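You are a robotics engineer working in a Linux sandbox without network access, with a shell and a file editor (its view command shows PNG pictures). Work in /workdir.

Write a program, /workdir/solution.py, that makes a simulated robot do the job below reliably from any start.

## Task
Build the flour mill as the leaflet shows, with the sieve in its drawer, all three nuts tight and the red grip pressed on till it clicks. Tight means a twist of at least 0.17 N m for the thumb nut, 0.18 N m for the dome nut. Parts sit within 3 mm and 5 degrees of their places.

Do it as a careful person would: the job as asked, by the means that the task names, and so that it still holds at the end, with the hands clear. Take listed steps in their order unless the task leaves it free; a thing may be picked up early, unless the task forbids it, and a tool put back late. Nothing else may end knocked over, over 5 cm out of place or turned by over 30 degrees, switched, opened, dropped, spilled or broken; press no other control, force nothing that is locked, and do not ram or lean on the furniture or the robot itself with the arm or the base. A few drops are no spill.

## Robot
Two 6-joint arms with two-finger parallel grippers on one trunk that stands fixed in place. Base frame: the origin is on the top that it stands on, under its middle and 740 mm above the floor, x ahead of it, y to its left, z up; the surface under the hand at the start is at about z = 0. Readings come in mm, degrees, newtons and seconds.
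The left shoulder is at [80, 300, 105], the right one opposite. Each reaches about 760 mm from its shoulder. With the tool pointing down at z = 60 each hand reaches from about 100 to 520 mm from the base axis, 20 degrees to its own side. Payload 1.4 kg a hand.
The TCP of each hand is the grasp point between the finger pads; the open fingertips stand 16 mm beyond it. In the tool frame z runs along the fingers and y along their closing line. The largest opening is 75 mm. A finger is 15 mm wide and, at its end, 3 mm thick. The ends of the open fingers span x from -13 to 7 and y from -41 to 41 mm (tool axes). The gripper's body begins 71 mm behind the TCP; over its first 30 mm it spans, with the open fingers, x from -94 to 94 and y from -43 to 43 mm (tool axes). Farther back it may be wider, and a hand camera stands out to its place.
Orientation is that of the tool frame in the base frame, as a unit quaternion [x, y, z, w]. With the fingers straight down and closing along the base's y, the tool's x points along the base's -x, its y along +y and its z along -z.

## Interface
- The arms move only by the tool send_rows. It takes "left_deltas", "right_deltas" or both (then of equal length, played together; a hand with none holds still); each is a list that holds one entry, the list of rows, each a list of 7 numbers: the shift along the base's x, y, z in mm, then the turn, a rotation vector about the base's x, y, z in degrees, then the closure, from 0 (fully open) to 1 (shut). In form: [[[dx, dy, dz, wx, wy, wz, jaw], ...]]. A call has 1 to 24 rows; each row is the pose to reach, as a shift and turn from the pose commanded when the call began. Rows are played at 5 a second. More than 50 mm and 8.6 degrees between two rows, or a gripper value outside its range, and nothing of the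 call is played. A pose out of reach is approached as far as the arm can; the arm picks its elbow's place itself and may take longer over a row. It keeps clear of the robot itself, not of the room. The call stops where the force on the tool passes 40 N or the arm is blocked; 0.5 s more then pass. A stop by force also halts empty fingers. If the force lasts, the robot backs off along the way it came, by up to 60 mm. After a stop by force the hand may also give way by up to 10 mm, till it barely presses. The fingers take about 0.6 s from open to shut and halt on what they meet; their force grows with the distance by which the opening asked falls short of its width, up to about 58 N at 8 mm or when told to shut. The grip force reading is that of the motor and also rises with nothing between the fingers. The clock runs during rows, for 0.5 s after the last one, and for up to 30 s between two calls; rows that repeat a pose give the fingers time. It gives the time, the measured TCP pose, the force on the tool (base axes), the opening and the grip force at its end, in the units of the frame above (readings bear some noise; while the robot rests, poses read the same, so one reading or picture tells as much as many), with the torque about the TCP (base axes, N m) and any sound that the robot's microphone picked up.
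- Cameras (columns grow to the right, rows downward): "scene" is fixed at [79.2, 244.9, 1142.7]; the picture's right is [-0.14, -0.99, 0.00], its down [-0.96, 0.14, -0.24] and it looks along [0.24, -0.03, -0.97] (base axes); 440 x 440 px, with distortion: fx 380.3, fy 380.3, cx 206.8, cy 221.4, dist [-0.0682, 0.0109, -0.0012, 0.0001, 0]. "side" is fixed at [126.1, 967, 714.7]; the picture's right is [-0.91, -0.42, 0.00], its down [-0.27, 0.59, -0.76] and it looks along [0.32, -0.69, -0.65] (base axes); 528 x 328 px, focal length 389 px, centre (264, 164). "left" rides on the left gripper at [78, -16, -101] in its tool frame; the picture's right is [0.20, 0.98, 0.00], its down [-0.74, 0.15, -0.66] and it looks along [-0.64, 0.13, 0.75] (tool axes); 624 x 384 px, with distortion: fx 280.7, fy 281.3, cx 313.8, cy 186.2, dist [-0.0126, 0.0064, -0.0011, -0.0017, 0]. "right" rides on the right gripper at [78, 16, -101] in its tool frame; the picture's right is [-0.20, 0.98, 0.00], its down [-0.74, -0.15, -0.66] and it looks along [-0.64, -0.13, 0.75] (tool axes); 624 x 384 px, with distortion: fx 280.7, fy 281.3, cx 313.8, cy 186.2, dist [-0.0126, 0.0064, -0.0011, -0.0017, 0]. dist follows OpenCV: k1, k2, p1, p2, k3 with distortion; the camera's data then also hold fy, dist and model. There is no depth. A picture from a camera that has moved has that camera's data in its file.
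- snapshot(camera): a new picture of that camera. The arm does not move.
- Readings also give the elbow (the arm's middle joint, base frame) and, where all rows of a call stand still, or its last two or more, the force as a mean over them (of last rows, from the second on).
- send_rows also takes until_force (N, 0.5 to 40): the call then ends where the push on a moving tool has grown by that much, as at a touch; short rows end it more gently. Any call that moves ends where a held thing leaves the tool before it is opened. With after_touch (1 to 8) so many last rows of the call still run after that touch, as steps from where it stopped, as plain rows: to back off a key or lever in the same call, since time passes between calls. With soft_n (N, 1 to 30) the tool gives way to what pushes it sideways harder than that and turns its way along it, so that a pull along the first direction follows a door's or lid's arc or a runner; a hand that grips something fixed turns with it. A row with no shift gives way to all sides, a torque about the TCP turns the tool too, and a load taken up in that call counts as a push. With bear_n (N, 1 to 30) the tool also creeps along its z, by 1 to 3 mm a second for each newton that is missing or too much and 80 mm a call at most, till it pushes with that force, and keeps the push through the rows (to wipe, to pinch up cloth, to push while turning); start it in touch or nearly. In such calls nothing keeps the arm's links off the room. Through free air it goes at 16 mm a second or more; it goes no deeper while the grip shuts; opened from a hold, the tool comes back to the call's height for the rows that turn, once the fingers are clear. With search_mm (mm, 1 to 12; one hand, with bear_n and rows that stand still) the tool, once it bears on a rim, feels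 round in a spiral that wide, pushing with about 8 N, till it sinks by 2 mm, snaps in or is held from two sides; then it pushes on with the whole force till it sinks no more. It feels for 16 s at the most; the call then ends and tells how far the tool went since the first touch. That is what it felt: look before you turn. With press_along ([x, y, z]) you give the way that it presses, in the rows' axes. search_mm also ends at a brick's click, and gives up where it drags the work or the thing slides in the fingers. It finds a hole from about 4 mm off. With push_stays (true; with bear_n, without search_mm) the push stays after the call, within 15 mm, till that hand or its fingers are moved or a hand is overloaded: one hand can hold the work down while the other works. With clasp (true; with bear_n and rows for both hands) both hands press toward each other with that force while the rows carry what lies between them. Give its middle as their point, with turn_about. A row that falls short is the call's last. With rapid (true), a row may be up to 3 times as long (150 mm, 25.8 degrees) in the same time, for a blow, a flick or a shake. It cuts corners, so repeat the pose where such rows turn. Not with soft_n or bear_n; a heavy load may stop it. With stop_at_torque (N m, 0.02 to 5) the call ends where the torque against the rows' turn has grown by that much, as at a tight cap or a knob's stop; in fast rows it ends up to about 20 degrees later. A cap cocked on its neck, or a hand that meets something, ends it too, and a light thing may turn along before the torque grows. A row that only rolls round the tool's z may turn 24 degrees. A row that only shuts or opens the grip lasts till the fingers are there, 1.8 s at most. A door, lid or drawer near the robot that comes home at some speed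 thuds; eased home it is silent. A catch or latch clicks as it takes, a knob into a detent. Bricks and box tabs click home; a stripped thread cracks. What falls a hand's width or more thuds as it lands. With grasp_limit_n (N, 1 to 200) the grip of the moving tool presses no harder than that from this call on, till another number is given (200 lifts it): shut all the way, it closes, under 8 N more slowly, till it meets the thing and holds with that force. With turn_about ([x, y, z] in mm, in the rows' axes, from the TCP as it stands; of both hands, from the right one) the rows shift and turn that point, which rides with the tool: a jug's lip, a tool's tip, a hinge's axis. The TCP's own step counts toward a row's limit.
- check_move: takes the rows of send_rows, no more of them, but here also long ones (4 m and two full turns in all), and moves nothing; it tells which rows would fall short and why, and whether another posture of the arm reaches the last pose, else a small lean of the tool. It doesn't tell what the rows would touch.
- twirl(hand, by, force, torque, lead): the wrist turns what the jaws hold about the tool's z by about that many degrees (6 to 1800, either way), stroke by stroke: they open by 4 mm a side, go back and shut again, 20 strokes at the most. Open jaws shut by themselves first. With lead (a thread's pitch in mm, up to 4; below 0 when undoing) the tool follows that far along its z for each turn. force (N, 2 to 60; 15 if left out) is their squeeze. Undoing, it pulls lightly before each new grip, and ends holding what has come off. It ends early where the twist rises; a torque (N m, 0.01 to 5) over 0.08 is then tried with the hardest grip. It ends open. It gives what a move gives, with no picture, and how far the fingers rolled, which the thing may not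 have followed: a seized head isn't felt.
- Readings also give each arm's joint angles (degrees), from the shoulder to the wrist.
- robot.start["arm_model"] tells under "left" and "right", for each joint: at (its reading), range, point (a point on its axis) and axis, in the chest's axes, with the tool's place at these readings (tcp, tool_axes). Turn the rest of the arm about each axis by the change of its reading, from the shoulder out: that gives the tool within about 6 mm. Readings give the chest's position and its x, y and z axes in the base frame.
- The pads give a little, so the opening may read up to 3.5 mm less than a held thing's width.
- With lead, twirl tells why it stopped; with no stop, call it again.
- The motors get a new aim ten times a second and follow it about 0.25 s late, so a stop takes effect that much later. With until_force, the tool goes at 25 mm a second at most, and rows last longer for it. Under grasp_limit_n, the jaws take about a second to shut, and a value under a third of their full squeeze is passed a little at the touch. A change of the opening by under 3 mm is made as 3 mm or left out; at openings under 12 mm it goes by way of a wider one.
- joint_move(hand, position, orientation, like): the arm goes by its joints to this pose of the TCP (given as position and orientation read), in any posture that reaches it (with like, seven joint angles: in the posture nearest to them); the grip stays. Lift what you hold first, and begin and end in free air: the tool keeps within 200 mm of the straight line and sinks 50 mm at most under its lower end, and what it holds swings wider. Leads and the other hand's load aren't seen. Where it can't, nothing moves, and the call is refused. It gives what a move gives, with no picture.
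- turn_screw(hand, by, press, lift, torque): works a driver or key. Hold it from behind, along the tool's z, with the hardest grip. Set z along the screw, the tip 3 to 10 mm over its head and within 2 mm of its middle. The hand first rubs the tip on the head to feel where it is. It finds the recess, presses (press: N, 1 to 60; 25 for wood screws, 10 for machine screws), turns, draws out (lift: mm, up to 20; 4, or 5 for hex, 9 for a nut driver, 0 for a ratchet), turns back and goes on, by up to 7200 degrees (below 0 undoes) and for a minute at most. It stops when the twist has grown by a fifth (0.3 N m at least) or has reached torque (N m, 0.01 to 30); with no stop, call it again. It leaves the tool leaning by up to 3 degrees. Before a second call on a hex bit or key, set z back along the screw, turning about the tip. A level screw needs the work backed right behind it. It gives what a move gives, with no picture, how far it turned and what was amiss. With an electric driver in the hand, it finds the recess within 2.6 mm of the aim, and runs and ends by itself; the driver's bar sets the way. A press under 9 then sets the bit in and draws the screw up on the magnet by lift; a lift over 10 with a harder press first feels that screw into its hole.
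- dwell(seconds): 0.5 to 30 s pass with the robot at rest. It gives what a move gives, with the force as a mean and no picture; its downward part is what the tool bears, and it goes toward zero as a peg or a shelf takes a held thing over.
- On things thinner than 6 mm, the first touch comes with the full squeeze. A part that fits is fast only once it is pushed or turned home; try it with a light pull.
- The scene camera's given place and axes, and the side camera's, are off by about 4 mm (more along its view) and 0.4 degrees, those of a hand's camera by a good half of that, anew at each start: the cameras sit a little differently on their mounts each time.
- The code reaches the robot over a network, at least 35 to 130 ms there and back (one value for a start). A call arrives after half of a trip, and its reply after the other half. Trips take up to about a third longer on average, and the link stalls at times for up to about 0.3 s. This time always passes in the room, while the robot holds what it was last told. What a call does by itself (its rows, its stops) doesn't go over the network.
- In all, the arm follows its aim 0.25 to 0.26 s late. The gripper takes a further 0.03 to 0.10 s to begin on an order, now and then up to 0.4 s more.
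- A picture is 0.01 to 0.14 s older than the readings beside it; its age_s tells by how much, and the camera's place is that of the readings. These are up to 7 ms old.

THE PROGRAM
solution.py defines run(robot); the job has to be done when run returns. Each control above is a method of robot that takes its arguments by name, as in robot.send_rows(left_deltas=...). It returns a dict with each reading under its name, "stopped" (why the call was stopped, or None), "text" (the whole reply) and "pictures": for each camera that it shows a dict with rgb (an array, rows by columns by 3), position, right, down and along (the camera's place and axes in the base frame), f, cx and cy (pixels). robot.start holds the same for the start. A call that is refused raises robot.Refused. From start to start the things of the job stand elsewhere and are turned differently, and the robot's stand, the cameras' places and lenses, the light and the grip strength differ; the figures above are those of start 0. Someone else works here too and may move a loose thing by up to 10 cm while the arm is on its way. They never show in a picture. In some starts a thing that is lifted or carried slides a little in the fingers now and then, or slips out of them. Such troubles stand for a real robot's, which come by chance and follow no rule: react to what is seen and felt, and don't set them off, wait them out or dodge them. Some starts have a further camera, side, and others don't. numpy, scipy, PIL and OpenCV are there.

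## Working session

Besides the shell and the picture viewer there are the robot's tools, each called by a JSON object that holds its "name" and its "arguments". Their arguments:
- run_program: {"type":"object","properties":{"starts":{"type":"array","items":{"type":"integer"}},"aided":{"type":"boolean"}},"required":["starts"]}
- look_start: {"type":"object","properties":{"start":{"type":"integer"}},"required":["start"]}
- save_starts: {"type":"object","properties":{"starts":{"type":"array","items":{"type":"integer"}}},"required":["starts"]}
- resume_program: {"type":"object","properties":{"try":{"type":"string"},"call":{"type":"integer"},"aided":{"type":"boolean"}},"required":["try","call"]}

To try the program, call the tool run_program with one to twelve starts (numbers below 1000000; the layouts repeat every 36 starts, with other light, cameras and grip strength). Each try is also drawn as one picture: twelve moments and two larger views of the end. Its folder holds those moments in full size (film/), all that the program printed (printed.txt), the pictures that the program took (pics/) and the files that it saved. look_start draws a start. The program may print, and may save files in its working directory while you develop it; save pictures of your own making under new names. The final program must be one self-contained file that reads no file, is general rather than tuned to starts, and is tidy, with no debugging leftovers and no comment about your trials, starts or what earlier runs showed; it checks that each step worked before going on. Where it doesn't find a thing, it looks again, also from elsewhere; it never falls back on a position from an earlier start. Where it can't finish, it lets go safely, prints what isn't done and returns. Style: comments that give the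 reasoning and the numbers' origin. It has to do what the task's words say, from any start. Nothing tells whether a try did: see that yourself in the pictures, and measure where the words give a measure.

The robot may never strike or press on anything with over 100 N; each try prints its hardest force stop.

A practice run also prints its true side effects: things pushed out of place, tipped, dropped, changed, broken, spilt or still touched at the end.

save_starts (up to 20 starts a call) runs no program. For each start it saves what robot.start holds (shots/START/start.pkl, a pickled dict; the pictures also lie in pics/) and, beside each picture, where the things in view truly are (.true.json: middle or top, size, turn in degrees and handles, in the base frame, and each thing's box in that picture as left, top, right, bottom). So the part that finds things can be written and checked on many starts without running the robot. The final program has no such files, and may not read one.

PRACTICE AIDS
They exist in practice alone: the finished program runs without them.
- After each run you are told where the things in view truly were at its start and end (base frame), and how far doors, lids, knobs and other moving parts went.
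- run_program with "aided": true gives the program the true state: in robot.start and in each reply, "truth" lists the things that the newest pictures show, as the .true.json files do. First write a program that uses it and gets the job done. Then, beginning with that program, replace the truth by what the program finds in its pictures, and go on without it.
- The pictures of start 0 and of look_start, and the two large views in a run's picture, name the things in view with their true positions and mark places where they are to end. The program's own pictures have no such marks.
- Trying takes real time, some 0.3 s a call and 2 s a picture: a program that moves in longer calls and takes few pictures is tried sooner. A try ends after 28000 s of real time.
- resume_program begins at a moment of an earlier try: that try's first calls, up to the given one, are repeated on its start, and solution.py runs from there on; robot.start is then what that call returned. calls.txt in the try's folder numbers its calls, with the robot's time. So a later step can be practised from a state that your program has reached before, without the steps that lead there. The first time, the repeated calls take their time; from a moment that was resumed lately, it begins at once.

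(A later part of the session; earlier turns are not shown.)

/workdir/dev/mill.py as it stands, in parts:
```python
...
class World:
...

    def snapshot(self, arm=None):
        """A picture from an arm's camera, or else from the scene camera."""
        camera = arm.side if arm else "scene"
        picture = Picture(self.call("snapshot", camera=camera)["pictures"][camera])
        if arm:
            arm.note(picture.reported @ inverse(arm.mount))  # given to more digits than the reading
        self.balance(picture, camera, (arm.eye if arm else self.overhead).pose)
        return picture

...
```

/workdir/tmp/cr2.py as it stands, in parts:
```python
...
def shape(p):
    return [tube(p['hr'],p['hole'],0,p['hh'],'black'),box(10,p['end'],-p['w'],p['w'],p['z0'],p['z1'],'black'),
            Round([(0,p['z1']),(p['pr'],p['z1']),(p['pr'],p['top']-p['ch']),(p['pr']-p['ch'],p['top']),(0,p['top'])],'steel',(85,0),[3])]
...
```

View /workdir/runs/061_start456/film.png

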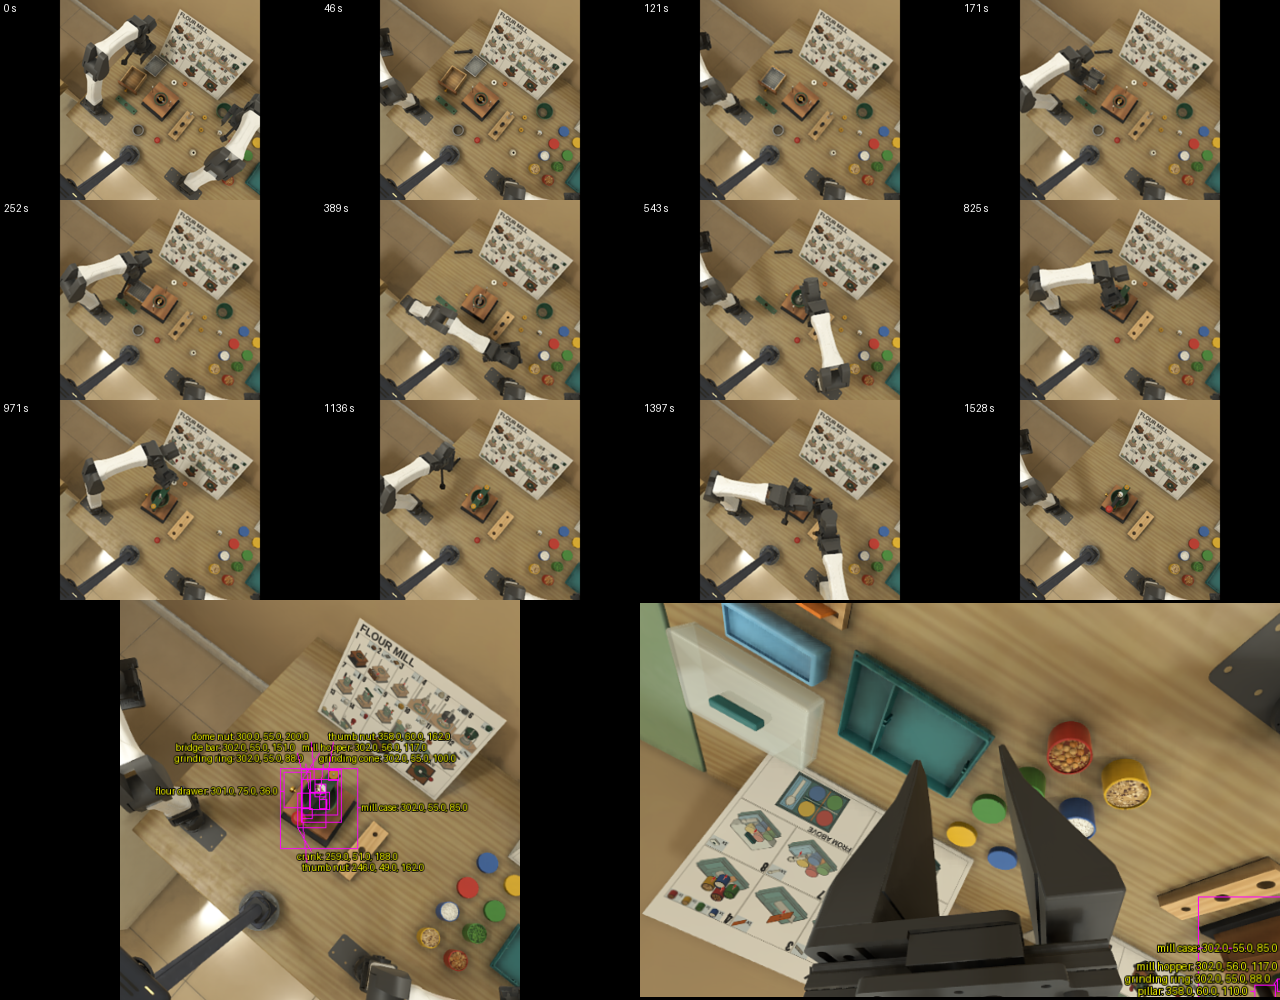

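View /workdir/tmp/end061_456.png

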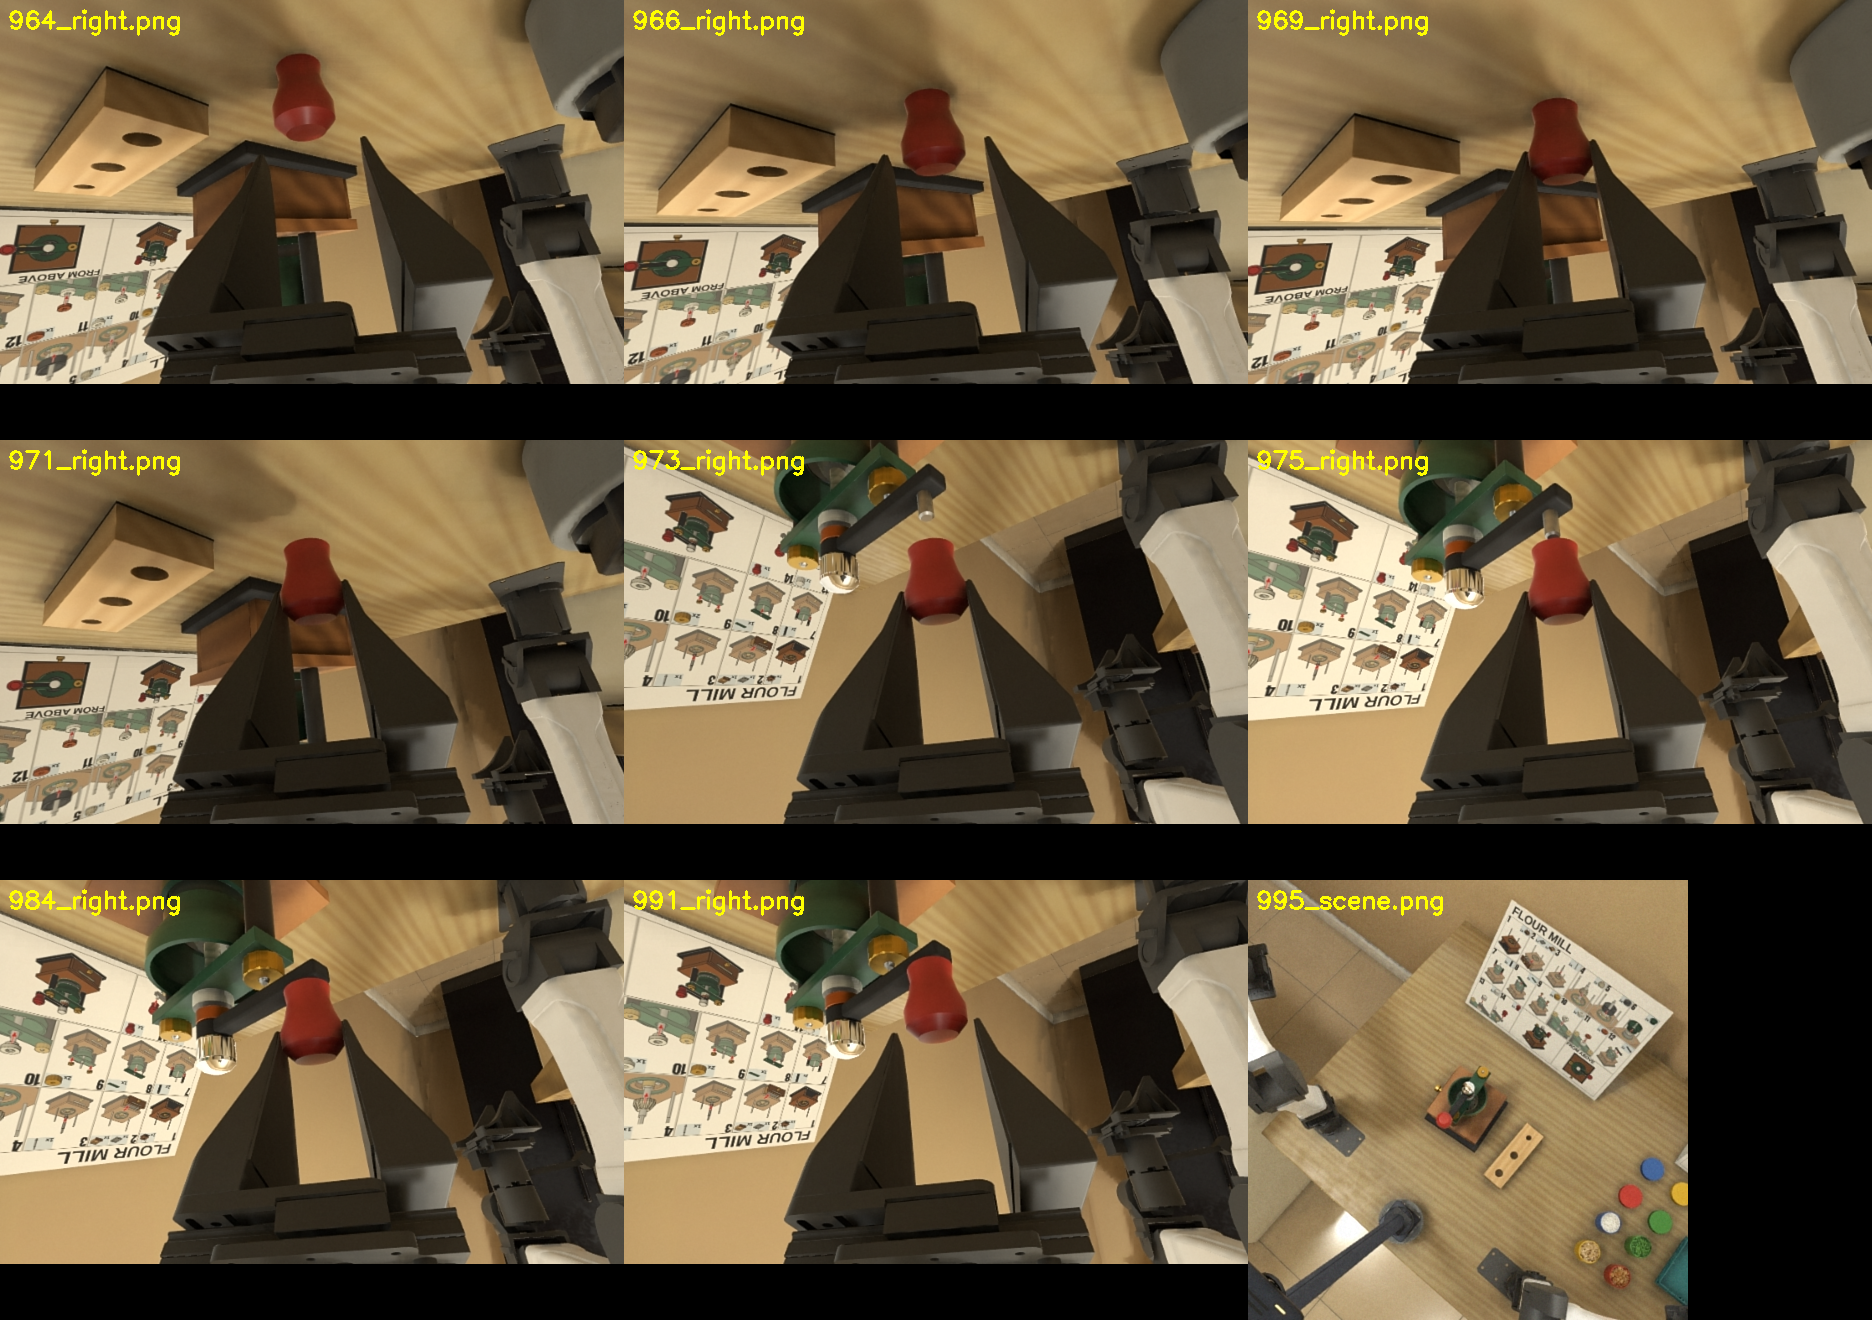

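```bash
cd /workdir && python - <<'E'
import glob, cv2, numpy as np, json
calls=[l.split() for l in open('runs/061_start466/calls.txt') if l[0].isdigit()]
fs=sorted(glob.glob('runs/061_start466/pics/*.png'), key=lambda p:int(p.split('/')[-1].split('_')[0]))
sn=[float(c[1]) for c in calls if c[3]=='snapshot']
print(len(fs),len(sn))
fs=fs[len(fs)-len(sn):]
sel=[(f,t) for f,t in zip(fs,sn) if 690<t<860]
print(len(sel))
sel=sel[:42]
ims=[]
for f,t in sel:
    im=cv2.imread(f); im=cv2.resize(im,(312,192)) if im.shape[1]==624 else cv2.resize(im[60:330],(312,192))
    cv2.putText(im,f"{f.split('/')[-1][:-4]} {t:.0f}",(4,16),0,0.5,(0,255,255),1); ims.append(im)
while len(ims)%6: ims.append(np.zeros_like(ims[0]))
cv2.imwrite('tmp/slip466.png',np.vstack([np.hstack(ims[i:i+6]) for i in range(0,len(ims),6)]))
E
```

```text
254 250
20
```

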